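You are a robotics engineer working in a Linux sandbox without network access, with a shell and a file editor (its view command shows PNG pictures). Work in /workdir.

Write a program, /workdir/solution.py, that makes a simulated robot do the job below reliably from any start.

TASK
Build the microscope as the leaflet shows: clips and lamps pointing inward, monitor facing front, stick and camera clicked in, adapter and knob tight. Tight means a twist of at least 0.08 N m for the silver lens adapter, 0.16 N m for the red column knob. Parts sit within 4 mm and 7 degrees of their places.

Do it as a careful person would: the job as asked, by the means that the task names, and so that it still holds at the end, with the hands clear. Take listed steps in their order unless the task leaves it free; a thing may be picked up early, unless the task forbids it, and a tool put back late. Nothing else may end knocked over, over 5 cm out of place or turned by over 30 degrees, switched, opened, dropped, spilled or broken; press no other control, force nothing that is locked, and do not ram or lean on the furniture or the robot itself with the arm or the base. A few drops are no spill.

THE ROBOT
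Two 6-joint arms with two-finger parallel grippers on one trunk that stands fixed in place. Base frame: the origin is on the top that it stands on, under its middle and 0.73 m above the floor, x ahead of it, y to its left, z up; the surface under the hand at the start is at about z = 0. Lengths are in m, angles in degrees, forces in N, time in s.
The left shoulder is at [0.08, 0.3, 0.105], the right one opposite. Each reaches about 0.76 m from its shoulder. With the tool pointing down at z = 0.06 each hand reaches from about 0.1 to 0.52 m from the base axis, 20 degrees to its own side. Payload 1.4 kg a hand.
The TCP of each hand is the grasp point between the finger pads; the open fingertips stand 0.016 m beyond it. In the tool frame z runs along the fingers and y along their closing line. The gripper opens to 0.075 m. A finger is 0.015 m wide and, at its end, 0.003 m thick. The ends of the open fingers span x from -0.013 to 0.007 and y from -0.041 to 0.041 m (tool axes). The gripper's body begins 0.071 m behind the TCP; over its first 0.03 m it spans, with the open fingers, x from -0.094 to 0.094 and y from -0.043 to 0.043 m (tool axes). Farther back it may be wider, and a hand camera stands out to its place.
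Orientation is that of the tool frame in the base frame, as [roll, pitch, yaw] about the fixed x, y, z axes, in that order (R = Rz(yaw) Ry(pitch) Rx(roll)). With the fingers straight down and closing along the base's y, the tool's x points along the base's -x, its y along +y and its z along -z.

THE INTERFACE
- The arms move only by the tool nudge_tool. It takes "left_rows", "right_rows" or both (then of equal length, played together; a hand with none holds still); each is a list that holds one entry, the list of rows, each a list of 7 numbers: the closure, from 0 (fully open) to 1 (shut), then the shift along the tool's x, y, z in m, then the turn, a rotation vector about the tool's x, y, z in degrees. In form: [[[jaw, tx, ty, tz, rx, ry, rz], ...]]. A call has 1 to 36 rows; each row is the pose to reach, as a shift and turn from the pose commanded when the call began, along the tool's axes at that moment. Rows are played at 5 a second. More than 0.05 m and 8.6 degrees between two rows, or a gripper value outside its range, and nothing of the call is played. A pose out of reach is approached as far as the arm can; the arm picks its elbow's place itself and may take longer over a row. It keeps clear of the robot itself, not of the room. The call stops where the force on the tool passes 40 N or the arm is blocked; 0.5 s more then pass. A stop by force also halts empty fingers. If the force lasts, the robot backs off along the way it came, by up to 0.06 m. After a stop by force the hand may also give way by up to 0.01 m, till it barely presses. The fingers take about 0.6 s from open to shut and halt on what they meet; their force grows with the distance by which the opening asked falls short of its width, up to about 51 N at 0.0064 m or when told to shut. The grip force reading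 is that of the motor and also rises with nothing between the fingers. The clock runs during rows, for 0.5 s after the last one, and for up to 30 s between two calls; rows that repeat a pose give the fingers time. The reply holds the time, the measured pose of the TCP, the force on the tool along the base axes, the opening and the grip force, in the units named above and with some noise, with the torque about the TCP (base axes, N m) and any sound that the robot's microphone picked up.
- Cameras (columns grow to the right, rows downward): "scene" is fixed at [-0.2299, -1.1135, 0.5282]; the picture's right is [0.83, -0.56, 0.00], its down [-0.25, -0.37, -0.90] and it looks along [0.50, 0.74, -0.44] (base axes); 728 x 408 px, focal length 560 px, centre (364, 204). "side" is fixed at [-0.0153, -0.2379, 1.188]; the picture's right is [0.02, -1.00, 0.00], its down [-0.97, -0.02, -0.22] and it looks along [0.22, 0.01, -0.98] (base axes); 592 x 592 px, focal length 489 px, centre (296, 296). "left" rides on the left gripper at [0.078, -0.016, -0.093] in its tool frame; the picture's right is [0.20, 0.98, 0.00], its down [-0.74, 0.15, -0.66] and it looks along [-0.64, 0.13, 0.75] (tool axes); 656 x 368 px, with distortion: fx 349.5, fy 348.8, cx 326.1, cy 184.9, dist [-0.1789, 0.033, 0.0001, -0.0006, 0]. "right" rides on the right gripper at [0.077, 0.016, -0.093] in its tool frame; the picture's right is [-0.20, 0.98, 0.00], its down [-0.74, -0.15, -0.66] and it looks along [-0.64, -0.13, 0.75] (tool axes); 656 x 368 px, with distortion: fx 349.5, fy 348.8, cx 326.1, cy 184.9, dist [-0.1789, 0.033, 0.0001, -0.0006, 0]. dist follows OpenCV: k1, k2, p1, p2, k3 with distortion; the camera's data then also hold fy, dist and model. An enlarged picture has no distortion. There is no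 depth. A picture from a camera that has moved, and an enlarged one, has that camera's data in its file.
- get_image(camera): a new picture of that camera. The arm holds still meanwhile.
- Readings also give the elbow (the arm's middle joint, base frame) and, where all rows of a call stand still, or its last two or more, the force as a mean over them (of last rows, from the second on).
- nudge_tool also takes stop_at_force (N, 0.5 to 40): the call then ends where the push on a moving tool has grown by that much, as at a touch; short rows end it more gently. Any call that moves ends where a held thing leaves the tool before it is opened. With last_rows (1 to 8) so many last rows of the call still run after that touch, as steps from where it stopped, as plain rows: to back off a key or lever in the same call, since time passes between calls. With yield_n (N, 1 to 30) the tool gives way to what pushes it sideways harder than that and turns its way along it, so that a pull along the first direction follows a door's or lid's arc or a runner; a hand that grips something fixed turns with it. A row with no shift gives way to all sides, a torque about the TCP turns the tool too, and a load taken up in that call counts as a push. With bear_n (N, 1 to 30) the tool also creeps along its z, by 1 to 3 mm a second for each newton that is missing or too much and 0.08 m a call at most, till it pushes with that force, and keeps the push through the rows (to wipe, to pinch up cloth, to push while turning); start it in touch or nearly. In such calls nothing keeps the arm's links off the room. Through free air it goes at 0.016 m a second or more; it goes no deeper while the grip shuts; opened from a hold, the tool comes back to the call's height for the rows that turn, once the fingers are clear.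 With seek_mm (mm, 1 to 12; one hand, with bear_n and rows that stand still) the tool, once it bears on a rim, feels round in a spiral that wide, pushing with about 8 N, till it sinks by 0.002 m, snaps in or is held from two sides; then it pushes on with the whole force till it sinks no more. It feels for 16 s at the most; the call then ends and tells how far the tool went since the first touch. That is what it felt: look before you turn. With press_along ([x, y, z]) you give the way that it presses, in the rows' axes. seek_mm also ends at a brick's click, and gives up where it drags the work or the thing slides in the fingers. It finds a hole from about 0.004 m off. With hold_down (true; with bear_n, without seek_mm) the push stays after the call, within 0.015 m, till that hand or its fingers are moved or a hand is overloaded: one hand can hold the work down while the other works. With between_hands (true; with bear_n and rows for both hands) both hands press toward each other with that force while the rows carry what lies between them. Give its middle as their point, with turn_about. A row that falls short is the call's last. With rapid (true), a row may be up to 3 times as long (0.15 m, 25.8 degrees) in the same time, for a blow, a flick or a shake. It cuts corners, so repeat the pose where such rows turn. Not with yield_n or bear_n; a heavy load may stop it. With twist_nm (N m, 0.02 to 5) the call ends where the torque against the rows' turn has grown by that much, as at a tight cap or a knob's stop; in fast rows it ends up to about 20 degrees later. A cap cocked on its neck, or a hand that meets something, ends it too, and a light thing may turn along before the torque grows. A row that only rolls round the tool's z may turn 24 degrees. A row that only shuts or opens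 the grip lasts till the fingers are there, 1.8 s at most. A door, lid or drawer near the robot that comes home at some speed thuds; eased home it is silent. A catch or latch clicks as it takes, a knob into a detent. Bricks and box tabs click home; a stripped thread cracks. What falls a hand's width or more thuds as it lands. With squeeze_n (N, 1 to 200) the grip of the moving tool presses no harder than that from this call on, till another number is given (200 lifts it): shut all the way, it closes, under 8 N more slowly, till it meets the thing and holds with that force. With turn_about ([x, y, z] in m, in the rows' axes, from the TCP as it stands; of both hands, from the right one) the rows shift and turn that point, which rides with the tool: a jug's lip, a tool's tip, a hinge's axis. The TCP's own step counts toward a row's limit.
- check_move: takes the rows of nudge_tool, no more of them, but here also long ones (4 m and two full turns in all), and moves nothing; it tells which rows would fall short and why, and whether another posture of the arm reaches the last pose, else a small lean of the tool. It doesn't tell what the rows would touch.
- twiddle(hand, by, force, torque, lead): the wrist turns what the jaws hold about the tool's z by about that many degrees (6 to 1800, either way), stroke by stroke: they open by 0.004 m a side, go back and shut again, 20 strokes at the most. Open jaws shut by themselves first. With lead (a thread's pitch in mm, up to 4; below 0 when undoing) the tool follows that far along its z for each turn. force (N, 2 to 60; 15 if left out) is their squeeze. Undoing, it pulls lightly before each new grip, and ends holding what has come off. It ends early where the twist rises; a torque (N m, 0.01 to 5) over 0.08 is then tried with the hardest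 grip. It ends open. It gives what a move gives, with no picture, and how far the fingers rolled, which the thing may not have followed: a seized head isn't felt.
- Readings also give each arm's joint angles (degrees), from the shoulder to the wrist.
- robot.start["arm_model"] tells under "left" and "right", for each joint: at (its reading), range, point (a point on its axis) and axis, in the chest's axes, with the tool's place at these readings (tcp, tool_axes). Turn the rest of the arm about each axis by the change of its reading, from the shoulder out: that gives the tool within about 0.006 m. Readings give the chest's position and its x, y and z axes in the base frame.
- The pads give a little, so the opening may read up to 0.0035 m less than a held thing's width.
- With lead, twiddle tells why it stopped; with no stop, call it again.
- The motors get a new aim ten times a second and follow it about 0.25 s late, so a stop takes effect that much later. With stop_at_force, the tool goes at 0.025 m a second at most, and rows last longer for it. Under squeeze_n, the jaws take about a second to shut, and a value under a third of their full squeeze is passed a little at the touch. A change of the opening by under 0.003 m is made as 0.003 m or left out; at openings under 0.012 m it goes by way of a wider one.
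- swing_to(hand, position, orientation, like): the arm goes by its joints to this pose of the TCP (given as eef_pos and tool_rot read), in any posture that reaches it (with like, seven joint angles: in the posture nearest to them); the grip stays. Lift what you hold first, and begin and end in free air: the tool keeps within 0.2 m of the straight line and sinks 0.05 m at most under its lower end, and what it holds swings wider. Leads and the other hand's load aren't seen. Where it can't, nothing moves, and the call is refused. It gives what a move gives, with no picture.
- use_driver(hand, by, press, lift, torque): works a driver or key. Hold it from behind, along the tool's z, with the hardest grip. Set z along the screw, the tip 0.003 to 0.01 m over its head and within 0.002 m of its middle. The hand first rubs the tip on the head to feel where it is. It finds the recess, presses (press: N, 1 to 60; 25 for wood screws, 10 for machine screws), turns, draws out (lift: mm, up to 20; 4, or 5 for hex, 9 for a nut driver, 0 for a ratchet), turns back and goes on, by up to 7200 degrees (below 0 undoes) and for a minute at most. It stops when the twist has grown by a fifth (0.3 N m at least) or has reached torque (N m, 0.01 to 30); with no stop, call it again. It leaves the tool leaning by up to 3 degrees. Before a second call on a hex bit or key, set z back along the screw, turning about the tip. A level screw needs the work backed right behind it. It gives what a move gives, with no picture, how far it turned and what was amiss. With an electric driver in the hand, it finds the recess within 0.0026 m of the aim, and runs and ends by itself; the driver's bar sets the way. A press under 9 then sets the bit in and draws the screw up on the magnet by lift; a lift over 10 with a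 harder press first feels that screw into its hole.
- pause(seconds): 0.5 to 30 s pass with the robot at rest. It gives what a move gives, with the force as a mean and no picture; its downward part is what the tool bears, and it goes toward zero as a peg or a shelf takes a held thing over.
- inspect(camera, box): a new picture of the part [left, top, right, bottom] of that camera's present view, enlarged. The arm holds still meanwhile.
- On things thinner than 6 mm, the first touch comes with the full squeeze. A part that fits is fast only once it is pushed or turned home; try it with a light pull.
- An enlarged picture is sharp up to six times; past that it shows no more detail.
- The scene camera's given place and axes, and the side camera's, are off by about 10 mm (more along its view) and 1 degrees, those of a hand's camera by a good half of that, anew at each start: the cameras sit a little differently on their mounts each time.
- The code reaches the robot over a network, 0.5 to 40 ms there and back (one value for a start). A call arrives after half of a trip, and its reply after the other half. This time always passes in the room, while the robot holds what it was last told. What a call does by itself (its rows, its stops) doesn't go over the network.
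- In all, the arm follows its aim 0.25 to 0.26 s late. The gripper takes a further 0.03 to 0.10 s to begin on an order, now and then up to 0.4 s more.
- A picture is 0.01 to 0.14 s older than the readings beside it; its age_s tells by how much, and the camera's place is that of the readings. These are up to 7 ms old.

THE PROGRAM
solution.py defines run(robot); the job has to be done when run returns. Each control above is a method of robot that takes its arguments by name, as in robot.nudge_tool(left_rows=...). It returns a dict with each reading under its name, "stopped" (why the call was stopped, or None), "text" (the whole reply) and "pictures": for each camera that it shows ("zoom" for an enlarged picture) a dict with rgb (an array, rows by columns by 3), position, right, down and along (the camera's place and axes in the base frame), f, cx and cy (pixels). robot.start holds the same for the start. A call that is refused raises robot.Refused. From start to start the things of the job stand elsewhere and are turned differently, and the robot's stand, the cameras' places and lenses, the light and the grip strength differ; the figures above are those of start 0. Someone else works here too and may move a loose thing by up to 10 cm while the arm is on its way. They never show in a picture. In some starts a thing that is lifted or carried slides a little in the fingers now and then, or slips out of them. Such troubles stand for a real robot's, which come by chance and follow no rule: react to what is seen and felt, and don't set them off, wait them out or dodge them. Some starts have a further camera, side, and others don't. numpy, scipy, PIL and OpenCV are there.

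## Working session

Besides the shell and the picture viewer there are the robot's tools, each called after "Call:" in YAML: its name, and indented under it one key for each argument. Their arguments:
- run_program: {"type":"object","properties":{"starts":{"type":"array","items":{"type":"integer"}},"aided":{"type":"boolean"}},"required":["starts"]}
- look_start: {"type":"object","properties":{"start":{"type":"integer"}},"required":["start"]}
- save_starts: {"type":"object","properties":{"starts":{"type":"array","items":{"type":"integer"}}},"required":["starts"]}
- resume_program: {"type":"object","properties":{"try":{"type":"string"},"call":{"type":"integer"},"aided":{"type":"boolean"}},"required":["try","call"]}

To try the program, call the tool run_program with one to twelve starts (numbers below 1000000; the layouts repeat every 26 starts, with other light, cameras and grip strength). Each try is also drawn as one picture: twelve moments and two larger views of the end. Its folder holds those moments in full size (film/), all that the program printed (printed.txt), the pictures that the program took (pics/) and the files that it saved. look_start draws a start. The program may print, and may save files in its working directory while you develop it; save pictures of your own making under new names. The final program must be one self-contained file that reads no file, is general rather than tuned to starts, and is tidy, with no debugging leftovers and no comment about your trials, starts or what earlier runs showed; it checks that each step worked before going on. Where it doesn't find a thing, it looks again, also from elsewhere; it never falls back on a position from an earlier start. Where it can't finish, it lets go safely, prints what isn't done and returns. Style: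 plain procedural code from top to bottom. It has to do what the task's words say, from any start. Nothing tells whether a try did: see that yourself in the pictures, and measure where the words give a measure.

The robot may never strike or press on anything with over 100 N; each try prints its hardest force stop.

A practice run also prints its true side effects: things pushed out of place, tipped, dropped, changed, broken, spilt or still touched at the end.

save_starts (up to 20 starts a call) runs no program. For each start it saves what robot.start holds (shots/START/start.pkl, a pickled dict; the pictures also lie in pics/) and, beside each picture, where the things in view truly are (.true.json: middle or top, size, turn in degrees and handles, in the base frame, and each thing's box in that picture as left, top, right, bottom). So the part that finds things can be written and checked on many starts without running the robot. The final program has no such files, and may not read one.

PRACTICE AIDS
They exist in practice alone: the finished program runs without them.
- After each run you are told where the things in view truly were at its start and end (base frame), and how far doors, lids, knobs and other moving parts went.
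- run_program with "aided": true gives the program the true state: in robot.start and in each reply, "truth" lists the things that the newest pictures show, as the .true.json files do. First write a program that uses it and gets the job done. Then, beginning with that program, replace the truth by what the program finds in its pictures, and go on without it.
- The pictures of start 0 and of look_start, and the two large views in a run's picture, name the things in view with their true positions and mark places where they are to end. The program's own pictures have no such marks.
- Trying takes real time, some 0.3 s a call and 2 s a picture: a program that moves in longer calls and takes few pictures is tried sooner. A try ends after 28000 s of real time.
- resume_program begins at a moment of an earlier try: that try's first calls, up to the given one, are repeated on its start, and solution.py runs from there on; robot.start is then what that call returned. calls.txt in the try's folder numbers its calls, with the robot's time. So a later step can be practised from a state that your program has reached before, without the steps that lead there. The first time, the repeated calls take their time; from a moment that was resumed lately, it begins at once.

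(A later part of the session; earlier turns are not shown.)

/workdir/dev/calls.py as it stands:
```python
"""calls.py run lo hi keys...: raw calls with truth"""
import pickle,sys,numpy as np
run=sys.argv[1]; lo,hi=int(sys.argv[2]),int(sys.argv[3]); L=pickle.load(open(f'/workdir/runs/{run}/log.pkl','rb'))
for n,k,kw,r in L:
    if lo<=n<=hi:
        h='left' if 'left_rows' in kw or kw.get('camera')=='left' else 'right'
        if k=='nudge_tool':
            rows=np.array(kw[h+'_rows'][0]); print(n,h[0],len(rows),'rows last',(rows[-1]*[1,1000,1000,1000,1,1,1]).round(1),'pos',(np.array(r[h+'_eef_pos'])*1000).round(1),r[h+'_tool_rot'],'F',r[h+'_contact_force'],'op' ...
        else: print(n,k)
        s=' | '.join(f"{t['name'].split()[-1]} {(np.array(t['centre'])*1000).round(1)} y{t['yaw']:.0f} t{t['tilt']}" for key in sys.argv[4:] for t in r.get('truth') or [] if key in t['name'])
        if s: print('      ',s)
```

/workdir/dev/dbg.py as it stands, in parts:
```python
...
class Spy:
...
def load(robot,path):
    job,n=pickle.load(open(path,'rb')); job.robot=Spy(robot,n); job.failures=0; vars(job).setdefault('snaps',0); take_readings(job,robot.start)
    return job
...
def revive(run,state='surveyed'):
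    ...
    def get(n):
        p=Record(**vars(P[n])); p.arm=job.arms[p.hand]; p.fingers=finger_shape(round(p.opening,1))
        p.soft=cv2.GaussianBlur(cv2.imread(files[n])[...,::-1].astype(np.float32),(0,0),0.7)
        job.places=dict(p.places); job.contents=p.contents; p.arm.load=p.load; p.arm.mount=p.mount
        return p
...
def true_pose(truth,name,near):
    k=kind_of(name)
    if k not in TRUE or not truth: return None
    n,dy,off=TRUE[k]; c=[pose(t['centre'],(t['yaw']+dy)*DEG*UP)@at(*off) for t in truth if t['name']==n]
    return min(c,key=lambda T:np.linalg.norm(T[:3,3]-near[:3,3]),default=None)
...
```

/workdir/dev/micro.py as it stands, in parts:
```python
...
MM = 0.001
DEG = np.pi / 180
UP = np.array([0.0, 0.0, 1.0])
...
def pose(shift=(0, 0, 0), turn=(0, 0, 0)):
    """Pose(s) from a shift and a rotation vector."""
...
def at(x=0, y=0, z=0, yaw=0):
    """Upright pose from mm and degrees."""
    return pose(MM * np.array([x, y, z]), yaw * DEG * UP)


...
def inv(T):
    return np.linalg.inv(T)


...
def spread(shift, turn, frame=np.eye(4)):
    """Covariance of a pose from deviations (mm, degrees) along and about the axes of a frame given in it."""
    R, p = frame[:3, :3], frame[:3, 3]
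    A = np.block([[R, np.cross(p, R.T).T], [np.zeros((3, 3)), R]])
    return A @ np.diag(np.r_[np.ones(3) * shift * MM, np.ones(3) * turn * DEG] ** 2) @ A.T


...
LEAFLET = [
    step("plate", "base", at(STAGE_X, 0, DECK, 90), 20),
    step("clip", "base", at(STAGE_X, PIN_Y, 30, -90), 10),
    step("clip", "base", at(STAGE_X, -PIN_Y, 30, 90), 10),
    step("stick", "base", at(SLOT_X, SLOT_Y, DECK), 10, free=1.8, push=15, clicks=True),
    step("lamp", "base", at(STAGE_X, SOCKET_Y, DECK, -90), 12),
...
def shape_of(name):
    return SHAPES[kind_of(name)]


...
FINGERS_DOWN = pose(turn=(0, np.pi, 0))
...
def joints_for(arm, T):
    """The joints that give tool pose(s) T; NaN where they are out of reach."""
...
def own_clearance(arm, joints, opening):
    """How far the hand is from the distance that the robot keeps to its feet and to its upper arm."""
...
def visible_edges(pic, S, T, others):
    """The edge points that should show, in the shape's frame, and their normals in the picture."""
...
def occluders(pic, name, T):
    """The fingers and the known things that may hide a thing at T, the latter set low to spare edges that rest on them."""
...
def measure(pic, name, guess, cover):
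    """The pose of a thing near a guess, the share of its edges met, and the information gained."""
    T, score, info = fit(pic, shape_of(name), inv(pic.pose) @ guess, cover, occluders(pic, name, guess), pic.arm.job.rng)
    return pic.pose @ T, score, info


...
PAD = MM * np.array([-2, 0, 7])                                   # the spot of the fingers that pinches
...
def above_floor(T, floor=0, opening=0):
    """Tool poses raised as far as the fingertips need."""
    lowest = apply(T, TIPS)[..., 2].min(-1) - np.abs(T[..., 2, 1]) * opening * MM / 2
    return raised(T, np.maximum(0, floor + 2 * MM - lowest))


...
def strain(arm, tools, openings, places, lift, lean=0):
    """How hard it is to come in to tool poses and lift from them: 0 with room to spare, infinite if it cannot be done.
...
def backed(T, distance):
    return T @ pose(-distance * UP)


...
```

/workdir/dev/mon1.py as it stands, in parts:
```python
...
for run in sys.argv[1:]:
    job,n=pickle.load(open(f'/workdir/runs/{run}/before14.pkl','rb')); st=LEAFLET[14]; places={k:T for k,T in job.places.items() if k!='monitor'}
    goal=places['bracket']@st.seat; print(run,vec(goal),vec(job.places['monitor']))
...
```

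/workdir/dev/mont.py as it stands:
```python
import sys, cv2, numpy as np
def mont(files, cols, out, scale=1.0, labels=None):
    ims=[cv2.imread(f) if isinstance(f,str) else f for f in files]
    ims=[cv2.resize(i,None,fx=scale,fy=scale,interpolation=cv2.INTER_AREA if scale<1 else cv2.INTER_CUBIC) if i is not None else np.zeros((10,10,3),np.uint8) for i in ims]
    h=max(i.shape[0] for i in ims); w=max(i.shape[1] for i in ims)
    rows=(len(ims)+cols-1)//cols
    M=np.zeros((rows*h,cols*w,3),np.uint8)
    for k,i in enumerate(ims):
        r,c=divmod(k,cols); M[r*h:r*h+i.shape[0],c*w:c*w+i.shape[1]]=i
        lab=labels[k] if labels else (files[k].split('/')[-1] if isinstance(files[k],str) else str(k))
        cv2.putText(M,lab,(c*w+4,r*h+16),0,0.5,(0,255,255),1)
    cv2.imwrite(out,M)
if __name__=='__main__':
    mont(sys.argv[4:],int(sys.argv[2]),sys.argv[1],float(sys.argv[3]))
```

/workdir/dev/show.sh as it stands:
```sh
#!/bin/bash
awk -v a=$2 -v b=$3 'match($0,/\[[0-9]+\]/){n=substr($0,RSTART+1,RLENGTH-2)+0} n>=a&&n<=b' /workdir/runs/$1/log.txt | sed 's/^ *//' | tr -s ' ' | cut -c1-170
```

```bash
cd /workdir; sed -n 60,169p src/60_sight.py; cat dev/t_tongue.py
```

```text
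    along = D[:, :2] - C[:, :2] * D[:, 2:] / np.maximum(C[:, 2:], 1e-3)
    length = np.linalg.norm(along, axis=1)
    keep = np.flatnonzero(in_frame(pic, C) & (length > 0.15))
    keep = keep[~hidden(C[keep], [(S, T, -0.15 * MM), *others]) & ~behind(C[keep], pic.other_arm)]
    return points[keep], np.c_[-along[keep, 1], along[keep, 0]] / length[keep, None]


def nearest_edges(pic, pixels, normals, reach):
    """For each point the distance along its normal to the likeliest edge, and that edge's strength."""
    steps = np.arange(-reach - 2, reach + 3)
    line = pixels[:, None] + steps[:, None] * normals[:, None]
    grids = [(line + k * normals[:, None, ::-1] * [1, -1]).astype(np.float32) for k in range(-2, 3)]
    colour = np.mean([cv2.remap(pic.soft, g, None, cv2.INTER_LINEAR, borderMode=cv2.BORDER_REPLICATE) for g in grids], 0)
    slope = np.sqrt(((colour[:, 2:] - colour[:, :-2]) ** 2).mean(2))
    a, b, c = slope[:, :-2], slope[:, 1:-1], slope[:, 2:]
    offsets = steps[2:-2] + np.clip(0.5 * (a - c) / np.minimum(a - 2 * b + c, -1e-6), -0.5, 0.5)
    contrast = b / (2 + 0.05 * colour[:, 2:-2].mean(2))
    strength = np.where((b >= a) & (b > c) & (contrast > 0.6), contrast ** 2 / (contrast ** 2 + 4), 0)
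    best = np.arange(len(pixels)), (strength * np.exp(-2 * (offsets / reach) ** 2)).argmax(1)
    return offsets[best], strength[best]


def edge_slopes(pic, T, points, normals):
    """How far each edge moves in the picture for a small change of the pose."""
    C = apply(T, points)
    g = np.c_[normals, -(normals * C[:, :2]).sum(1) / C[:, 2]] * pic.f / C[:, 2:] @ T[:3, :3]
    return np.c_[g, np.cross(points, g)]


def refine(pic, S, T, guess, cover, others, reaches=(8, 5, 3, 2)):
    """Pulls a pose onto the nearest edges. Gives the pose, the share of edges met and the information gained."""
    prior = inv(cover)
    for reach in reaches:
        points, normals = visible_edges(pic, S, T, others)
        if len(points) < 12:
            return T, 0.0, np.zeros((6, 6))
        pixels = project(pic, apply(T, points))
        offsets, strength = nearest_edges(pic, pixels, normals, reach)
        for scale in reach * np.array([0.5, 0.25, 0.25]):
            error = offsets + ((pixels - project(pic, apply(T, points))) * normals).sum(1)
            weight = strength / (1 + (error / scale) ** 2) ** 2 / reach ** 2
            J = edge_slopes(pic, T, points, normals)
            info = J.T @ (J * weight[:, None])
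            T = T @ from_vector(np.linalg.solve(info + prior, J.T @ (weight * error) - prior @ to_vector(inv(guess) @ T)))
    return T, float(np.mean(strength * np.exp(-0.5 * error ** 2))), info


@lru_cache(12)
def edge_maps(pic, width):
    """For each of 12 directions, how strong an edge (0 to 255) lies within that many pixels."""
    if width:
        box = np.ones((width + 1, width + 1))
        return np.array([cv2.blur(cv2.dilate(m, box), box.shape) for m in edge_maps(pic, 0)])
    gx, gy = (cv2.Sobel(pic.soft, -1, dx, 1 - dx, scale=0.25) for dx in (1, 0))
    xx, xy, yy = (cv2.blur(m.mean(2), (3, 3)) for m in (gx * gx, gx * gy, gy * gy))
    power = (xx + yy) / (2 + 0.05 * pic.soft.mean(2)) ** 2
    ways = [(float(np.cos(a)), float(np.sin(a))) for a in np.arange(12) * np.pi / 12]
    shares = np.array([(xx * c * c + 2 * xy * c * s + yy * s * s) / (xx + yy + 1e-6) for c, s in ways])
    return np.clip(255 * shares ** 6 * power / (power + 4), 0, 255).astype(np.uint8)


@lru_cache(32)
def colour_map(pic, colour):
    """How well each pixel suits a colour, judged against the table's. Anything but table earns half marks."""
    ratio = np.log((pic.soft + 4) / (pic.table + 4)).astype(np.float32)
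    light, red, blue = ratio.mean(2), ratio[..., 0] - ratio[..., 1], ratio[..., 2] - ratio[..., 1]
    table = np.hypot(red, blue) < 0.07
    light -= np.median(light[table]) if table.mean() > 0.05 else 0
    thing = np.maximum((red + blue - 0.14 + 0.13 * np.maximum(-0.55 - light, 0)) / 0.035, (np.abs(red - blue) - 0.3) / 0.06)
    grey = [thing, (0.5 - red) / 0.1, (0.45 - np.abs(blue - red)) / 0.1]
    tests = {"any": [thing], "grey": grey, "dark": [thing, (-0.3 - light) / 0.15], "pale": grey + [(light + 0.45) / 0.15],
             "blue": [(blue - red - 0.45) / 0.12], "red": [(red - 0.75) / 0.12, (blue + 0.15) / 0.1],
             "wood": [(red - 0.35) / 0.07, (-0.1 - blue) / 0.07]}[colour]
    return 0.5 + 0.25 * (np.tanh(thing / 2) + np.tanh(np.min(tests, 0) / 2))


def sample(pic, image, points, *layer):
    x, y = np.moveaxis(np.clip(project(pic, points) + 0.5, 0, pic.size - 1).astype(int), -1, 0)
    return image[(*layer, y, x)]


def colour_match(pic, S, poses):
    """The share of a shape's inside that is seen in its colour, at each pose."""
    total = sum(sample(pic, colour_map(pic, c), apply(poses, S.inside[S.colours == c])).sum(-1) for c in set(S.colours))
    return total / max(1, len(S.inside))


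def fit(pic, S, guess, cover, others, rng):
    """Searches the poses that the covariance allows, narrowing down on the best, and refines those."""
    points, normals = visible_edges(pic, S, guess, others)
    if len(points) < 12:
        return guess, 0.0, np.zeros((6, 6))
    some = rng.permutation(len(points))[:160]
    points, normals = points[some], normals[some]
    ways = np.round(np.arctan2(normals[:, 1], normals[:, 0]) * 12 / np.pi).astype(int) % 12
    root, best = np.linalg.cholesky(cover), np.zeros((1, 6))
    for width, scale, count, keep in ((8, 1.2, 2500, 60), (4, 0.3, 1500, 30), (2, 0.1, 1000, 200)):
        tried = best[rng.integers(len(best), size=count)] + scale * rng.normal(size=(count, 6))
        tried[0] = 0
        poses = guess @ from_vector(tried @ root.T)
        merit = sample(pic, edge_maps(pic, width), apply(poses, points), ways).mean(1) / 255
        merit = merit + 0.25 * colour_match(pic, S, poses) - 0.002 * (tried ** 2).sum(1)
        best = tried[np.argsort(-merit)[:keep]]
    results = []
    while len(best) and len(results) < 3:
        results.append(refine(pic, S, guess @ from_vector(root @ best[0]), guess, cover, others))
        best = best[np.linalg.norm(best - best[0], axis=1) > 1]
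    return max(results, key=lambda r: r[1] + 0.25 * colour_match(pic, S, r[0]))


from dbg import *
import re,glob
def sweep(pic,name,T):
    fits=[measure(pic,name,g,spread((0.7,0.7,0.7),(0.3,0.3,6))) for g in T@YAWS]
    return np.array([(to_vector(inv(T)@F)[5]/DEG,s,i[5,5]) for F,s,i in fits])
out=[]
for run in sys.argv[1:]:
    txt=open(f'/workdir/runs/{run}/log.txt').read(); job,P,get=revive(run)
    cases=[('turn',int(n),k) for n,k in re.findall(r'\[(\d+)\] CLIP (\w+ clip)',txt)][::3]
    cases+=[('held',int(n),k) for n,k in re.findall(r'\[(\d+)\] . (\w+ clip) .*\n.*load .*\n.*close_on',txt)]
    cases+=[('come',int(n),k) for n,k in re.findall(r'\[(\d+)\] . (\w+ clip) 0',txt)][:1]
    for what,n,name in cases:
        pic=get(n); near=job.places[name] if what!='held' else pic.pose@inv(pic.mount)@pic.load.pose
        W=true_pose(pic.truth,name,near)
        if W is None: continue
        T=near@at(yaw=(np.arctan2(W[1,0],W[0,0])-np.arctan2(near[1,0],near[0,0]))/DEG)
        if what!='held': T=pose(W[:3,3]-T[:3,3])@T
        T,s,_=measure(pic,name,T,spread(2,0.3))
        r=sweep(pic,name,T); out.append((run,what,n,r))
        o=[]
        for key in (r[:,1],r[:,2],r[:,1]*r[:,2]):
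            b=key.argmax(); far=np.abs((r[:,0]-r[b,0]+180)%360-180)>20; o.append(f'{r[b,0]:6.1f} x{key[b]/key[far].max():.2f}')
        print(run[-7:],what,n,f'{s:.2f}',*o,sep=' | ')
```

```bash
cd /workdir/dev; cat > t_tongue2.py <<'E'
from dbg import *
import re
for run in sys.argv[1:]:
    txt=open(f'/workdir/runs/{run}/log.txt').read(); job,P,get=revive(run); line=[]
    for n,name,res in re.findall(r'\[(\d+)\] . (\w+ clip) .*\n *\[\d+\] tongue (.*)',txt):
        pic=get(int(n)); W=true_pose(pic.truth,name,job.places[name]); S=shape_of(name)
        if W is None: continue
        m_=re.search(r'yaw=(\S+?)\'',res); err=float(m_[1]) if m_ else None
        T,s,_=measure(pic,name,W,spread(2,0.3))
        def share(T):
            pts,_=visible_edges(pic,S,inv(pic.pose)@T,occluders(pic,name,T)); return (np.hypot(pts[:,0],pts[:,1])>0.008).sum()
        line.append(f'{n}:{share(T)}/{err}'+(f'({share(T@at(yaw=err))})' if err and abs(err)>5 else ''))
    print(run,*line)
print((np.hypot(*shape_of('clip').points[:,:2].T)>0.008).sum())
E
python3 t_tongue2.py 034_start12 034_start13 034_start14 034_start16 034_start19 034_start47 034_start37; cd ../runs; for r in 034_start13 034_start47 034_start37 034_start12; do echo $r; grep -E "CLIP|turned|tongue|>>" $r/log.txt | sed -E 's/err=.*yaw/yaw/' | awk '{printf "%s; ",$0}' | tr -s ' ' | cut -c1-1500; done
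```

```text
034_start12 203:56/0.7 235:56/0.0 255:53/-0.1 258:51/-0.6 668:51/-1.0 680:0/161.0(14) 690:56/-0.6 693:56/-0.2 696:56/-1.1 699:56/-0.3 702:56/-0.4 705:56/-0.4 708:56/-0.6 711:56/0.4 728:51/-0.1 1165:50/None 1169:50/None 1173:56/-0.5 1175:56/0.1 1177:56/None 1181:56/0.1 1183:43/None 1188:56/-0.5 1190:48/None 1194:56/0.4 1196:56/-0.4 1198:52/1.1 1200:56/0.4 1202:54/-0.0 1212:44/-4.6 1220:51/0.1 1237:54/0.6 1248:37/0.1 1255:52/0.7 1264:52/0.7 1275:49/0.7 1285:33/-0.0 1292:51/1.1
034_start13 153:56/0.4 176:56/0.8 198:53/-0.2 201:53/0.5 572:54/-0.3 575:54/0.5 586:34/1.3 593:54/0.0 938:50/-0.5 940:56/1.0
034_start14 153:56/-0.1 183:44/-0.0 210:56/-0.2 233:51/-0.1 236:52/-0.2 575:49/-0.1 577:55/-0.1 986:50/-0.9 988:32/0.5
034_start16 161:56/-0.4 189:56/-0.2 213:51/-0.6 215:52/-0.3 605:51/-0.5 608:50/0.2 1043:51/-0.5 1045:56/0.5
034_start19 156:56/0.1 200:18/-0.4 224:56/0.7 250:51/-0.5 252:50/0.1 611:53/-0.1 614:52/0.9 1007:53/-0.4 1009:56/0.5
034_start47 170:18/-0.6 202:56/-0.6 224:51/-0.7 226:56/0.2 628:54/-1.0 630:50/0.7 1034:54/-0.4 1046:18/1.0 1053:55/-0.7 1055:54/0.8 1070:38/0.0 1078:55/0.1
034_start37 148:56/0.7 175:56/0.5 194:54/0.1 197:53/0.1 535:53/-0.4 537:53/0.8 549:38/-0.1 557:50/1.0
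56
034_start13
 [92] tongue (-0.5, 'yaw=-0.0'); [112] tongue (-3.1, 'yaw=-4.2'); [153] tongue (-0.3, 'yaw=0.4'); [176] tongue (-0.4, 'yaw=0.8'); [198] tongue (-0.5, 'yaw=-0.2'); [198] CLIP second clip -0.6 true yaw=0.4; [201] tongue (1.0, 'yaw=0.5'); [201] CLIP first clip 1.1 true yaw=-0.6; [410] >> Fitting the adapter: the adapter is not where it was.; [572] tongue (-2.7, 'yaw=-0.3'); [572] CLIP second clip -2.7 true yaw=2.4; [575] tongue (6.1, 'yaw=0.5'); [575] CLIP first clip 6.1 true yaw=-5.6; [586] tongue (1.9, 'yaw=1.3'); [591] turned first clip; [593] tongue (-1.2, 'yaw=0.0'); [593] CLIP first clip -1.4 true yaw=1.4; [938] tongue (-2.8, 'yaw=-0.5'); [938] CLIP second clip -2.9 true yaw=2.4; [940] tongue (-0.6, 'yaw=1.0'); [940] CLIP first clip -0.4 true yaw=1.4; [940] >> The microscope is built.; 
034_start47
 [94] tongue (2.6, 'yaw=2.0'); [86] tongue (2.5, 'yaw=1.1'); [170] tongue (0.2, 'yaw=-0.6'); [202] tongue (-0.9, 'yaw=-0.6'); [224] tongue (-1.5, 'yaw=-0.7'); [224] CLIP second clip -1.5 true yaw=0.8; [226] tongue (-0.5, 'yaw=0.2'); [226] CLIP first clip -0.6 true yaw=0.8; [628] tongue (0.1, 'yaw=-1.0'); [628] CLIP second clip 0.2 true yaw=-1.2; [630] tongue (1.9, 'yaw=0.7'); [630] CLIP first clip 1.9 true yaw=-1.2; [1034] tongue (-6.2, 'yaw=-0.4'); [1034] CLIP second clip -6.2 true yaw=5.8; [1046] tongue (-0.1, 'yaw=1.0'); [1051] turned second clip; [1053] tongue (1.2, 'yaw=-0.7'); [1053] CLIP second clip 1.5 true yaw=-2.2; [1055] tongue (6.0, 'yaw=0.8'); [1055] CLIP first clip 6.0 true yaw=-5.2; [1070] tongue (1.8, 'yaw=0.0'); [1075] turned first clip; [1078] tongue (0.0, 'yaw=0.1'); [1078] CLIP first clip 0.3 true yaw=-0.2; [1078] >> The microscope is built.; 
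034_start37
 [83] tongue (-0.1, 'yaw=-0.3'); [81] tongue (0.7, 'yaw=0.4'); [148] tongue (0.7, 'yaw=0.7'); [175] tongue (-0.2, 'yaw=0.5'); [194] tongue (-1.2, 'yaw=0.1'); [194] CLIP second clip -1.3 true yaw=1.4; [197] tongue (-1.1, 'yaw=0.1'); [197] CLIP first clip -1.3 true yaw=1.4; [535] tongue (-0.4, 'yaw=-0.4'); [535] CLIP second clip -0.8 true yaw=0.4; [537] tongue (-4.6, 'yaw=0.8'); [537] CLIP first clip -4.6 true yaw=5.4; [549] tongue (-0.3, 'yaw=-0.1'); [554] turned first clip; [557] tongue (-4.3, 'yaw=1.0'); [557] CLIP first clip -4.3 true yaw=5.4; [857] >> Fitting the monitor: no grasp leads the monitor to its seat.; [858] >> Fitting the monitor: no grasp leads the monitor to its seat.; [859] >> Fitting the monitor: no grasp leads the monitor to its seat.; [860] >> Fitting the monitor: no grasp leads the monitor to its seat.; [861] >> Fitting the monitor: no grasp leads the monitor to its seat.; [862] >> Fitting the monitor: no grasp leads the monitor to its seat.; [863] >> Fitting the monitor: no grasp leads the monitor to its seat.; [864] >> Fitting the monitor: no grasp leads the monitor to its seat.; [865] >> Stopped: the monitor could not be fitted. Not fitted: monitor.; 
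034_start12
 [80] tongue (0.3, 'yaw=-1.0'); [80] tongue (0.5, 'yaw=0.8'); [203] tongue (-0.1, 'yaw=0.7'); [235] tongue (-0.1, 'yaw=0.0'); [255] tongue (-0.9, 'yaw=-0.1'); [255] CLIP second clip -1.0 true yaw=0.9; [258] tongue (-2.5, 'yaw=-0.6'); [258] CLIP first clip -2.5 true yaw=1.9; [668] tongue (-6.0, 'yaw=-1.0'); [668] CLIP second clip -5.9 true yaw=4.9; [680] tongue (164.1, 'yaw=161.0'); [688] turned second clip; [690] tongue (-99.6, 'yaw=-0.6'); [690] CLIP second clip -99.5 true yaw=98.9; [690] >> Straightening the second clip: there is no room to take it.; [693] tongue (-99.3, 'yaw=-0.2'); [693] CLIP second clip -99.1 true yaw=98.9; [693] >> Straightening the second clip: there is no room to take it.; [696] tongue (-100.0, 'yaw=-1.1'); [696] CLIP second clip -99.9 true yaw=98.9; [696] >> Straightening the second clip: there is no room to take it.; [699] tongue (-99.4, 'yaw=-0.3'); [699] CLIP second clip -99.1 true yaw=98.9; [699] >> Straightening the second clip: there is no room to take it.; [702] tongue (-99.4, 'yaw=-0.4'); [702] CLIP second clip -99.3 true yaw=98.9; [702] >> Straightening the second clip: there is no room to take it.; [705] tongue (-99.5, 'yaw=-0.4'); [705] CLIP second clip -99.3 true yaw=98.9; [705] >> Straightening the second clip: there is no room to take it.; [708] tongue (-99.6, 'yaw=-0.6'); [708] CLIP second clip -99.5 true yaw=98.9; [708] >> Straightening the second clip: there is no room to take it.; [711] tongue (4.2, 'yaw=0.4'); [711] CLIP first clip
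```

```bash
cd /workdir; sh dev/show.sh 034_start12 709 730 | grep -v "File\|\^\^\|~~" | cut -c1-140;  sh dev/show.sh 034_start12 1201 1293 | grep -v "File\|\^\^\|~~\|def g\|^$" | cut -c1-140; cd dev; python3 calls.py 034_start12 714 725  | cut -c1-150
```

```text
[709] clear_view left ('first clip',) 0.82
[711] l first clip 0.55 d=[ 2.1 -3.7 0.8 -0.2 -0.1 0.4] err=[0.8 0.5 0.8] tilt=[-0.2 -0.1] yaw=-3.7
[711] tongue (4.2, 'err=[1. 0.5 0.8] tilt=[-0.2 -0.2] yaw=0.4')
[711] CLIP first clip 4.5 true err=[-2.9 -1.6 -0. ] tilt=[0. 0.] yaw=-4.1
[716] r first clip 0.67 d=[-0.8 -2.3 -0. -0.1 0.1 -0.8] err=[-0.5 -2.2 -0. ] tilt=[-0.1 0.1] yaw=-0.4
[717] right hand out of reach, approached as far as the arm can: row 5 (row 5: the arm would meet the robot's body; short by 0.005 m and 0.0
[718] r first clip 0.69 d=[ 1.1 -0.4 -0.1 0.1 -0. 0.2] err=[-0.2 -1. -0.2] tilt=[0. 0.1] yaw=-0.1
[719] right hand out of reach, approached as far as the arm can: row 1 (row 1: the arm would meet the robot's body; short by 0.01 m and 1.0 
[720] right hand out of reach, approached as far as the arm can: row 1 (row 1: the arm would meet the robot's body; short by 0.008 m and 1.0
[721] right hand out of reach, approached as far as the arm can: row 1 (row 1: the arm would meet the robot's body; short by 0.01 m and 1.0 
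[722] right hand out of reach, approached as far as the arm can: row 1 (row 1: the arm would meet the robot's body; short by 0.009 m and 1.0
[723] right hand out of reach, approached as far as the arm can: row 1 (row 1: the arm would meet the robot's body; short by 0.009 m and 1.0
[724] right hand out of reach, approached as far as the arm can: row 1 (row 1: the arm would meet the robot's body; short by 0.01 m and 1.0 
[725] right hand out of reach, approached as far as the arm can: row 1 (row 1: the arm would meet the robot's body; short by 0.01 m and 1.0 
[725] >> Straightening the first clip: the hand does not get to its place.
turn_clip(job, name, goal @ at(yaw=turn - np.clip(turn, -60, 60)))
def g(*a,**k): r=f0(*a,**k); f(r,*a,**k); return r
come_in(arm, name, place, grip, opening)
glide(arm, aim(back), within=None if back else 1.2)
raise Trouble("the hand does not get to its place")

[725] - l tool [171.86 611.45 323.98] q [ 70. -23. 8. -48. -0. 0.] F [1.0, 0.3, -0.5] M [-0.02, -0.03, -0.03] open 30.9 t 1300.2
[725] - r tool [ 194.06 -379.6 88.96] q [-93. -25. 63. -21. -43. 65.] F [-2.0, -1.3, 1.2] M [0.07, 0.05, 0.05] open 21.8 t 1300.2
[725] saved trouble725
sleeve [ 336. -320. 59.] yaw -90.0 tilt 0 | sleeve [ 397. -141. 23.] yaw -76.0 tilt 0
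[726] clear_view right ('first clip',) 0.83
[728] r first clip 0.25 d=[ 0.1 -1.8 1. -0.2 -0. -0. ] err=[-1.1 -1.5 1. ] tilt=[-0.2 -0.1] yaw=-4.1
[728] tongue (4.1, 'err=[-0.7 -1.3 1.1] tilt=[-0.2 -0. ] yaw=-0.1')
[728] CLIP first clip 4.0 true err=[-2.9 -1.6 -0. ] tilt=[0. 0.] yaw=-4.1
===== short sleeve 1303.2 2211
[728] saved before11
[728] PLAN short sleeve 0.10 r+24
[1202] r first clip 0.48 d=[ 0.9 -1.3 0.8 -0.1 0. 0. ] err=[-0.7 -0.7 0.8] tilt=[-0.1 0. ] yaw=-5.1
[1202] tongue (5.1, 'err=[-0.6 -0.7 0.7] tilt=[-0.1 0.1] yaw=-0.0')
[1202] CLIP first clip 5.1 true err=[-2.1 -1.6 -0. ] tilt=[0. 0.] yaw=-5.1
[1205] r first clip 0.69 d=[ 0.6 -2. 0.1 -0. 0.1 -0.4] err=[-0.1 -0.8 0.1] tilt=[-0. 0.1] yaw=-0.4
[1207] r first clip 0.71 d=[ 0.2 -0.1 -0.1 0. 0.1 0. ] err=[-0. -0.7 0. ] tilt=[0. 0.1] yaw=-0.3
[1212] r first clip 0.50 d=[-0.5 1.2 -0. 0.1 0. -0. ] err=[-1.1 -0. -0.6] tilt=[0.2 0.1] yaw=41.9
[1212] tongue (-46.6, 'err=[-1.1 -0. -0.6] tilt=[0.2 0.1] yaw=-4.6')
[1213] r first clip 0.56 d=[-1.2 0.5 0. 0. -0. 0. ] err=[-1. -0.1 -0.5] tilt=[0.1 0.1] yaw=-3.6
[1213] r first clip 0.56 d=[-1.2 0.5 0. -0. -0. 0. ] err=[-1. -0.1 -0.5] tilt=[0. 0.1] yaw=-3.6
[1213] load True [-0.9 0.1 -0.9 0. 0. -0. ]
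[1213] close_on r tool [ 238.82 -363.76 50.47] q [-67. -35. 74. -50. -42. 94.] F [-1.4, 2.2, -0.5] M [-0.02, -0.03, 0.01] open 13.6 t 2232.7
[1218] turned first clip
[1218] clear_view right ('first clip',) 0.83
[1219] right hand out of reach, approached as far as the arm can: row 12 (row 12: the arm would meet the robot's body; short by 0.003 m and 
[1220] r first clip 0.47 d=[-0.1 -1.9 -0. -0.2 0. -0.1] err=[-0.1 -1.7 -0. ] tilt=[-0.2 0. ] yaw=-5.2
[1220] tongue (5.3, 'err=[-0.1 -1.7 -0.2] tilt=[-0.2 0. ] yaw=0.1')
[1220] CLIP first clip 5.3 true err=[-2.1 -1.6 -0. ] tilt=[0. 0.] yaw=-5.1
[1223] r first clip 0.69 d=[-0.3 -1.7 -0.1 -0. 0.1 -0.1] err=[-0.4 -1.8 -0.1] tilt=[-0. 0.1] yaw=0.0
[1224] right hand out of reach, approached as far as the arm can: row 4 (row 4: the arm would meet the robot's body; short by 0.007 m and 0.
[1225] r first clip 0.68 d=[ 1. -0.5 -0. 0. 0. 0.2] err=[ 0. -0.7 -0.1] tilt=[-0. 0.1] yaw=0.2
[1226] right hand out of reach, approached as far as the arm can: row 1 (row 1: the arm would meet the robot's body; short by 0.01 m and 1.0
[1227] right hand out of reach, approached as far as the arm can: row 1 (row 1: the arm would meet the robot's body; short by 0.011 m and 1.
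[1228] right hand out of reach, approached as far as the arm can: row 1 (row 1: the arm would meet the robot's body; short by 0.012 m and 1.
[1229] right hand out of reach, approached as far as the arm can: row 1 (row 1: the arm would meet the robot's body; short by 0.011 m and 1.
[1230] right hand out of reach, approached as far as the arm can: row 1 (row 1: the arm would meet the robot's body; short by 0.01 m and 1.0
[1231] right hand out of reach, approached as far as the arm can: row 1 (row 1: the arm would meet the robot's body; short by 0.009 m and 1.
[1232] right hand out of reach, approached as far as the arm can: row 1 (row 1: the arm would meet the robot's body; short by 0.011 m and 1.
[1232] >> Straightening the first clip: the hand does not get to its place.
turn_clip(job, name, goal @ at(yaw=turn - np.clip(turn, -60, 60)))
come_in(arm, name, place, grip, opening)
glide(arm, aim(back), within=None if back else 1.2)
raise Trouble("the hand does not get to its place")
[1232] - l tool [176.55 615.66 323.99] q [ 69. -22. 7. -48. -1. 0.] F [-0.4, 0.7, -0.3] M [-0.01, 0.03, -0.02] open 29.6 t 2268.3
[1232] - r tool [ 188.69 -375.29 92.22] q [-97. -21. 62. -17. -43. 59.] F [-2.1, -1.9, -0.3] M [0.04, 0.04, 0.05] open 21.4 t 2268.3
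[1232] saved trouble1232
[1234] clear_view right ('first clip',) 0.83
[1237] r first clip 0.49 d=[ 0.7 -1.3 0.6 -0.1 -0. 0. ] err=[-0.7 -0.9 0.6] tilt=[-0.1 -0. ] yaw=-5.1
[1237] tongue (5.7, 'err=[-0.6 -0.8 0.5] tilt=[-0.1 0.1] yaw=0.6')
[1237] CLIP first clip 5.7 true err=[-2.1 -1.6 -0. ] tilt=[0. 0.] yaw=-5.1
[1240] r first clip 0.70 d=[ 0.6 -1.6 0.1 -0. 0.1 -0.8] err=[-0.5 -0.8 0.1] tilt=[-0. 0.1] yaw=-0.2
[1242] r first clip 0.73 d=[ 0. -0.6 0.1 0. 0. 0.1] err=[ 0. -0.7 0.2] tilt=[0. 0.1] yaw=-0.0
[1248] r first clip 0.44 d=[-0.3 0.1 0.3 -0. 0. 0. ] err=[ 0.6 -0.2 -0.2] tilt=[-0.1 -0.6] yaw=10.9
[1248] tongue (-10.8, 'err=[ 0.6 -0.2 -0.2] tilt=[-0.2 -0.6] yaw=0.1')
[1249] r first clip 0.65 d=[-0.2 -0.2 0.2 -0.9 -0.4 0. ] err=[-0.1 -0.1 -0.4] tilt=[-1. -0.9] yaw=0.1
[1249] r first clip 0.64 d=[-0.1 -0.3 0.3 -1.1 -0.5 0.1] err=[-0.1 -0. -0.2] tilt=[-1.2 -1. ] yaw=0.2
[1249] load True [ 0. 0.2 -0.2 -0.1 1. 0. ]
[1249] close_on r tool [ 239.62 -363.77 50.28] q [-63. -35. 72. -47. -37. 100.] F [-2.0, -0.7, 0.2] M [0.02, 0.03, 0.02] open 13.3 t 2302.8
[1253] turned first clip
[1253] clear_view right ('first clip',) 0.83
[1255] r first clip 0.48 d=[ 0.9 -2.1 0.5 -0.2 -0.1 -0. ] err=[ 0.4 -1.7 0.5] tilt=[-0.2 -0.1] yaw=6.9
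[1255] tongue (-6.2, 'err=[ 0.4 -1.7 0.4] tilt=[-0.2 -0.1] yaw=0.7')
[1255] CLIP first clip -6.2 true err=[-1.7 -2.6 -0. ] tilt=[0. 0.] yaw=6.9
[1256] right hand out of reach, approached as far as the arm can: row 8 (row 8: the arm would meet the robot's body; short by 0.006 m and 4.
[1257] r first clip 0.67 d=[ 1.7 -1.9 0.2 -0. -0. -0.3] err=[ 0.4 -1.2 0.2] tilt=[-0. -0.] yaw=0.4
[1258] right hand out of reach, approached as far as the arm can: row 3 (row 3: the arm would meet the robot's body; short by 0.006 m and 0.
[1259] r first clip 0.67 d=[ 0.3 -0.3 -0.1 0. 0.1 0.2] err=[ 0.8 -0.9 0. ] tilt=[0. 0.] yaw=0.6
[1260] stopped in row 9 (right hand): the force on the tool passed its limit at 42 N (the readings are from after the stop) stops so far: 1,
[1260] >> Straightening the first clip: the arm was stopped on its way.
come_in(arm, name, place, grip, opening)
glide(arm, aim(back), within=None if back else 1.2)
play_freely(arm, straight_line(arm, goal, step))
raise Trouble("the arm was stopped on its way")
[1260] - l tool [176.45 615.66 324.28] q [ 69. -22. 7. -48. -1. 0.] F [0.4, -1.3, 0.0] M [0.0, -0.02, -0.05] open 29.6 t 2327.4
[1260] - r tool [ 232.98 -373.3 58.1 ] q [-71. -34. 71. -42. -42. 106.] F [1.7, 2.0, -0.6] M [-0.05, -0.03, -0.04] open 22.3 t 2327.4
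[1260] saved trouble1260
[1261] stops so far: 1, the hardest at 42 N
[1262] stops so far: 1, the hardest at 42 N
[1262] clear_view right ('first clip',) 0.83
[1263] stops so far: 1, the hardest at 42 N
[1264] r first clip 0.46 d=[ 1.3 -3.2 0.9 -0.3 -0.1 0. ] err=[-0.1 -0.6 0.9] tilt=[-0.3 -0.1] yaw=13.9
[1264] tongue (-13.2, 'err=[ 0. -0.5 0.7] tilt=[-0.3 -0.1] yaw=0.7')
[1264] CLIP first clip -13.2 true err=[-3.3 -1.9 -0. ] tilt=[0. 0.] yaw=13.9
[1265] stops so far: 1, the hardest at 42 N
[1266] stops so far: 1, the hardest at 42 N
[1267] r first clip 0.70 d=[ 1.7 -3.2 0.3 -0.1 -0. -0.6] err=[ 0.2 -1. 0.3] tilt=[-0.1 -0. ] yaw=0.1
[1268] right hand out of reach, approached as far as the arm can: row 2 (row 2: the arm would meet the robot's body; short by 0.006 m and 0.
[1269] r first clip 0.67 d=[-0.1 -0.3 0.2 0. 0. 0.3] err=[ 0.5 -1.1 0.5] tilt=[-0. 0.] yaw=0.4
[1270] stops so far: 1, the hardest at 42 N
[1271] stopped in row 2 (right hand): the force on the tool passed its limit at 47 N (the readings are from after the stop) stops so far: 2,
[1271] >> Straightening the first clip: the arm was stopped on its way.
come_in(arm, name, place, grip, opening)
glide(arm, aim(back), within=None if back else 1.2)
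play_freely(arm, straight_line(arm, goal, step))
raise Trouble("the arm was stopped on its way")
[1271] - l tool [176.45 615.76 324.38] q [ 69. -22. 7. -48. -1. 0.] F [-0.2, 0.3, 0.0] M [0.0, 0.01, -0.03] open 29.6 t 2351.9
[1271] - r tool [ 233.31 -370.89 58.37] q [-60. -42. 69. -40. -30. 112.] F [-0.9, 1.1, 1.6] M [0.03, 0.08, 0.01] open 22.3 t 2351.9
[1271] saved trouble1271
[1272] stops so far: 2, the hardest at 47 N
[1273] stops so far: 2, the hardest at 47 N
[1273] clear_view right ('first clip',) 0.83
[1274] stops so far: 2, the hardest at 47 N
[1275] r first clip 0.45 d=[ 1.3 -3.1 0.7 -0.3 -0.2 -0. ] err=[-0.6 -0.7 0.7] tilt=[-0.3 -0.1] yaw=16.9
[1275] tongue (-16.2, 'err=[-0.5 -0.7 0.5] tilt=[-0.3 -0.1] yaw=0.7')
[1275] CLIP first clip -16.2 true err=[-3.7 -2. -0. ] tilt=[0. 0.] yaw=16.9
[1276] stops so far: 2, the hardest at 47 N
[1277] stops so far: 2, the hardest at 47 N
[1278] r first clip 0.60 d=[ 2.6 -3.2 -0.1 -0.1 -0. -0. ] err=[ 0.1 -0.4 -0.1] tilt=[-0.1 0. ] yaw=0.6
[1279] stops so far: 2, the hardest at 47 N
[1280] r first clip 0.63 d=[ 0.1 -0.3 0.1 -0. -0. -0. ] err=[ 0.4 -0.5 -0. ] tilt=[-0.1 0. ] yaw=0.6
[1281] stops so far: 2, the hardest at 47 N
[1282] stops so far: 2, the hardest at 47 N
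[1283] stops so far: 2, the hardest at 47 N
[1284] stops so far: 2, the hardest at 47 N
[1285] r first clip 0.48 d=[-0.2 3. 0.2 0.3 0. 0.2] err=[-1.1 -1.2 -3.1] tilt=[-0. 0.7] yaw=-2.6
[1285] tongue (2.5, 'err=[-0.7 -1.2 -3.1] tilt=[-0. 0.7] yaw=-0.0')
[1286] r first clip 0.63 d=[-0.8 2. 0.2 0.8 0.3 0.2] err=[-0.4 -2.1 -3. ] tilt=[0.6 0.9] yaw=0.2
[1286] r first clip 0.64 d=[-0.8 2. 0.4 1.9 0.7 0.4] err=[-0.3 -2.2 -2.9] tilt=[1.8 1. ] yaw=0.4
[1286] load True [-1.3 -0. -1.5 0. -0.9 -0. ]
[1286] close_on r tool [ 241.77 -367.29 50.13] q [-67. -31. 73. -47. -44. 112.] F [1.0, -2.4, -0.2] M [-0.01, 0.04, -0.02] open 13.3 t 2379.
[1287] stops so far: 2, the hardest at 47 N
[1288] stops so far: 2, the hardest at 47 N
[1289] stops so far: 2, the hardest at 47 N
[1290] stops so far: 2, the hardest at 47 N
[1290] turned first clip
[1290] clear_view right ('first clip',) 0.83
[1291] stops so far: 2, the hardest at 47 N
[1292] r first clip 0.63 d=[ 1.2 -2.7 0.6 -0.3 -0.1 0.1] err=[-0.1 -0.4 0.6] tilt=[-0.3 -0.1] yaw=0.9
[1292] tongue (0.2, 'err=[-0.1 -0.3 0.5] tilt=[-0.2 -0.1] yaw=1.1')
[1292] CLIP first clip 0.2 true err=[-2.9 -1.6 -0. ] tilt=[0. 0.] yaw=0.9
[1292] >> The microscope is built.
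[1293] stops so far: 2, the hardest at 47 N
real s 3761 in calls 3269 cpu 381 MB 554
714 r 3 rows last [0.7 0.  0.  0.  0.  0.  0. ] pos [ 174.4 -610.   315.2] [175.6, 61.7, 105.6] F [0.1, -1.5, 1.6] op 0.0218   t 1287.3
715 r 27 rows last [  0.7 274.8  68.2 -94.   16.7  79.4 108. ] pos [ 173.2 -387.4  121.5] [-177.6, -47.3, 11.5] F [1.7, -0.5, 1.9] op 0.0218   t 1293.
716 inspect
717 r 7 rows last [ 0.7 -1.7 -0.9 66.8 -0.3 -0.5  0.4] pos [ 200.7 -381.2   92.1] [-177.9, -47.1, 11.2] F [-2.0, -0.8, 1.6] op 0.0218   t 1295.0
718 inspect
719 r 7 rows last [ 0.7 -2.7 -0.  62.5  0.  -1.   0.1] pos [ 200.7 -381.1   92.1] [-177.9, -47.1, 11.2] F [-2.4, -2.0, -0.2] op 0.0218   t 1295.8
720 r 7 rows last [ 0.7 -4.5  0.4 62.8  0.1 -1.4  0.4] pos [ 200.8 -381.1   92.1] [-177.8, -47.1, 11.2] F [-3.0, -2.0, 0.3] op 0.0218   t 1296.6
721 r 7 rows last [ 0.7 -4.5  0.9 62.5 -0.1 -1.4  0.1] pos [ 200.8 -381.    92.1] [-177.8, -47.1, 11.2] F [-2.6, -1.4, 0.4] op 0.0218   t 1297.3
722 r 7 rows last [ 0.7 -4.6  0.3 62.8 -0.1 -1.4 -0.1] pos [ 200.8 -381.    92.1] [-177.8, -47.1, 11.2] F [-2.6, -2.1, -0.6] op 0.0218   t 1298.0
723 r 7 rows last [ 0.7 -4.6  0.6 62.8 -0.  -1.4  0.3] pos [ 200.8 -381.    92.1] [-177.8, -47.1, 11.2] F [-2.7, -0.8, 0.5] op 0.0218   t 1298.7
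724 r 7 rows last [ 0.7 -4.6 -0.7 63.1  0.1 -1.3 -0.1] pos [ 200.8 -380.9   92.1] [-177.8, -47.1, 11.2] F [-2.1, -1.4, 0.7] op 0.0218   t 1299.5
725 r 7 rows last [ 0.7 -4.5  0.4 62.7 -0.1 -1.4 -0.2] pos [ 200.8 -380.9   92. ] [-177.8, -47.1, 11.2] F [-2.0, -1.3, 1.2] op 0.0218   t 1300.2
```

```bash
cd /workdir/dev; grep -h -B1 -A0 "turned" ../runs/03[24]*/log.txt | grep close_on | cut -c1-110; cat > cl2.py <<'E'
from dbg import *
for run in sys.argv[1:]:
  for st in ('before11','before14'):
    job,n=pickle.load(open(f'/workdir/runs/{run}/{st}.pkl','rb'))
    if st=='before14': job.places['monitor']=job.places['bracket']@LEAFLET[14].seat
    for name,step_ in zip(job.done[1:3],LEAFLET[1:3]):
        goal=job.places['base']@step_.seat; place=goal@at(yaw=6); job.places[job.done[1]]=job.places['base']@LEAFLET[1].seat
        around, tilt, lean = DEG * job.rng.uniform((0, -100, -12), (360, 100, 12), (8000, 3)).T
        grips = (pose(12 * MM * UP, np.outer(around, UP)) @ pose(turn=np.outer(lean, (1, 0, 0))) @ pose(turn=np.outer(tilt, (0, 1, 0))) @ FINGERS_DOWN @ pose(-PAD))
        opening, others = 22, {other: T for other, T in job.places.items() if other != name}
        grips = above_floor(grips, 0, opening); line=f'{run[-7:]} {st[-2:]} y{step_.seat[1,3]*1000:+.0f}'
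        for arm in job.arms.values():
            c=strain(arm, np.array([place, goal])[:, None] @ grips, opening, others, 0).max(0) + np.abs(lean)
            ok=np.flatnonzero(np.isfinite(c)); line+=f' | {arm.hand[0]} n={len(ok)}'
            if len(ok):
                q=joints_for(arm,goal@grips[ok]); qb=joints_for(arm,backed(goal@grips[ok],0.035)); own=np.minimum(own_clearance(arm,q,22),own_clearance(arm,qb,22))
                for sel in (own>-1,own>0.02):
                    if sel.any():
                        i=np.flatnonzero(sel)[c[ok][sel].argmin()]; line+=f' [{c[ok][i]:.2f} z{(goal@grips[ok[i]])[:3,2].round(1)} q{(q[i]/DEG).round(0)} own{own[i]*1000:.0f}]'.replace('  ',' ').replace('. ',' ')
                        if own[i]>0.02: break
        print(line)
E
python3 cl2.py 034_start13 034_start37 034_start47 028_start1 2>&1 | tr -s ' '
```

```text
   [219] close_on l tool [237.97 223.75  49.09] q [-10.   5.  32. -24.   8. -30.] F [-0.6, 0.4, 1.0] M [0.07, 
   [270] close_on r tool [ 292.97 -117.04   48.96] q [ 54.  12.  24. -33.  15. -79.] F [-0.9, -0.8, 0.0] M [0.
   [292] close_on l tool [ 290.61 -109.53   45.22] q [-60.  51. -40. -19.   9.  43.] F [0.1, 1.7, 2.0] M [-0.0
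   [308] close_on r tool [ 290.62 -117.11   47.91] q [ 46.  14.  18. -30.   2. -56.] F [0.5, -0.1, 1.0] M [0.0
   [325] close_on r tool [ 289.34 -114.32   48.97] q [ 25.   3.  33. -38. -11. 107.] F [-2.4, -1.9, 0.5] M [0.
   [204] close_on r tool [ 239.92 -278.54   49.57] q [ 25.  -5.  41. -28.   6. -48.] F [-0.6, 1.2, 3.8] M [0.0
   [232] close_on r tool [ 241.85 -276.13   48.75] q [ 38. -24.  56. -33.  16. -95.] F [-1.6, 0.8, 3.7] M [0.0
   [247] close_on r tool [ 240.61 -277.41   48.33] q [ 17. -17.  46. -31.  -6. -71.] F [-0.1, -1.6, 2.4] M [0.
   [263] close_on r tool [ 240.83 -276.9    49.95] q [ 36.  -5.  44. -28.  16. -58.] F [1.5, 2.9, 2.1] M [-0.0
   [279] close_on r tool [ 239.35 -364.85   49.3 ] q [-21.  -4.  37. -31.   0.   9.] F [-0.7, -0.2, 2.5] M [0.
   [237] close_on r tool [ 237.8  -362.76   48.74] q [-25. -17.  46. -36.   5.  33.] F [-0.2, 1.0, 2.3] M [-0.
   [251] close_on r tool [ 239.87 -364.56   48.97] q [-32.   6.  31. -22.  -5.  23.] F [-0.4, -0.8, 0.4] M [-0
   [639] close_on l tool [ 240.84 -267.3    44.89] q [-70.  39.   0. -96.  16.   5.] F [0.6, 1.3, 1.6] M [0.07
   [729] close_on r tool [ 239.95 -364.52   52.18] q [-71. -33.  70. -41. -39.  88.] F [0.8, -0.4, -0.4] M [-0
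   [744] close_on r tool [ 240.48 -364.84   50.03] q [-65. -37.  69. -38. -32. 103.] F [0.3, -2.1, 0.8] M [0.0
   [209] close_on r tool [ 238.6  -274.18   48.03] q [ 10. -21.  49. -27.  13.  89.] F [-0.7, 1.5, 1.4] M [0.0
   [681] close_on l tool [ 241.02 -269.87   47.47] q [-68.  44. -16. -77.  24.  21.] F [0.0, 1.6, 1.4] M [0.06
   [1213] close_on r tool [ 238.82 -363.76   50.47] q [-67. -35.  74. -50. -42.  94.] F [-1.4, 2.2, -0.5] M [-
   [1249] close_on r tool [ 239.62 -363.77   50.28] q [-63. -35.  72. -47. -37. 100.] F [-2.0, -0.7, 0.2] M [0
   [587] close_on r tool [ 241.39 -366.55   50.1 ] q [-56. -29.  65. -42. -30. 101.] F [0.4, -1.6, -0.6] M [-0
   [550] close_on r tool [ 288.99 -365.24   50.33] q [-50. -31.  72. -61. -35. 116.] F [-0.5, -2.1, 1.8] M [0.
   [1047] close_on l tool [288.32 -23.93  49.1 ] q [-74.  21.  25. -58. -38. 105.] F [-0.4, 1.3, -0.3] M [-0.0
   [1071] close_on l tool [ 289.92 -116.77   54.18] q [-77.  48. -24. -22. -36.  99.] F [0.3, 2.2, 0.6] M [-0.
start13 11 y+45 | l n=0 | r n=0
start13 11 y-45 | l n=0 | r n=18 [0.42 z[ 0.5 0.1 -0.8] q[-57 -36 69 -43 -30 111.] own40]
start13 14 y+45 | l n=12 [0.33 z[-0.1 -0.9 -0.5] q[-67 40 -3 -95 24 16.] own68] | r n=0
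start13 14 y-45 | l n=0 | r n=22 [0.50 z[ 0.7 0.2 -0.7] q[-70 -34 77 -50 -46 102.] own27]
start37 11 y+45 | l n=16 [0.39 z[-0 -0.8 -0.6] q[-64 50 -27 -70 22 17.] own110] | r n=0
start37 11 y-45 | l n=0 | r n=3 [1.22 z[ 0.7 0.2 -0.7] q[-55 -28 75 -66 -43 113.] own64]
start37 14 y+45 | l n=8 [0.41 z[-0.1 -0.7 -0.7] q[-63 55 -39 -57 25 29.] own113] | r n=1 [1.10 z[ 0 -0.7 -0.7] q[ 29 9 30 -14 40 116.] own110]
start37 14 y-45 | l n=0 | r n=2 [1.07 z[ 0.7 0.2 -0.7] q[-56 -27 76 -67 -44 114.] own64]
start47 11 y+45 | l n=40 [0.21 z[ 0.6 0.1 -0.8] q[-74 24 18 -49 -37 104.] own200] | r n=21 [0.21 z[ 0.4 -0.2 -0.9] q[ 71 20 18 -35 28 -100.] own212]
start47 11 y-45 | l n=12 [0.14 z[ 0.5 0.1 -0.9] q[-75 44 -21 -24 -27 105.] own144] | r n=39 [0.37 z[ 0.1 0.9 -0.5] q[ 15 -10 57 -76 -55 -55.] own125]
start47 14 y+45 | l n=45 [0.32 z[ 0.6 -0.1 -0.8] q[-72 15 29 -64 -29 108.] own216] | r n=20 [0.36 z[ 0.7 -0.2 -0.7] q[ 76 21 26 -44 43 -96.] own204]
start47 14 y-45 | l n=13 [0.31 z[ 0.5 0.1 -0.9] q[-75 42 -16 -29 -28 110.] own142] | r n=24 [0.37 z[ 0.7 -0.1 -0.7] q[ 71 1 51 -60 43 -96.] own137]
_start1 11 y+45 | l n=16 [0.45 z[ 0 -0.8 -0.6] q[ 14 -10 51 -26 52 106.] own48] | r n=0
_start1 11 y-45 | l n=7 [0.28 z[ 0.6 0 -0.8] q[-77 -16 61 -51 -37 112.] own86] | r n=33 [0.18 z[ 0.6 0.1 -0.8] q[ 84 32 3 -48 32 -104.] own95]
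_start1 14 y+45 | l n=19 [0.56 z[ 0 -0.7 -0.7] q[ 7 -16 51 -31 45 92.] own49] | r n=0
_start1 14 y-45 | l n=12 [0.21 z[ 0.5 0.1 -0.9] q[-72 -14 54 -44 -28 112.] own98] | r n=24 [0.21 z[ 0.5 0.1 -0.9] q[ 82 34 -3 -41 26 -98.] own99]
```

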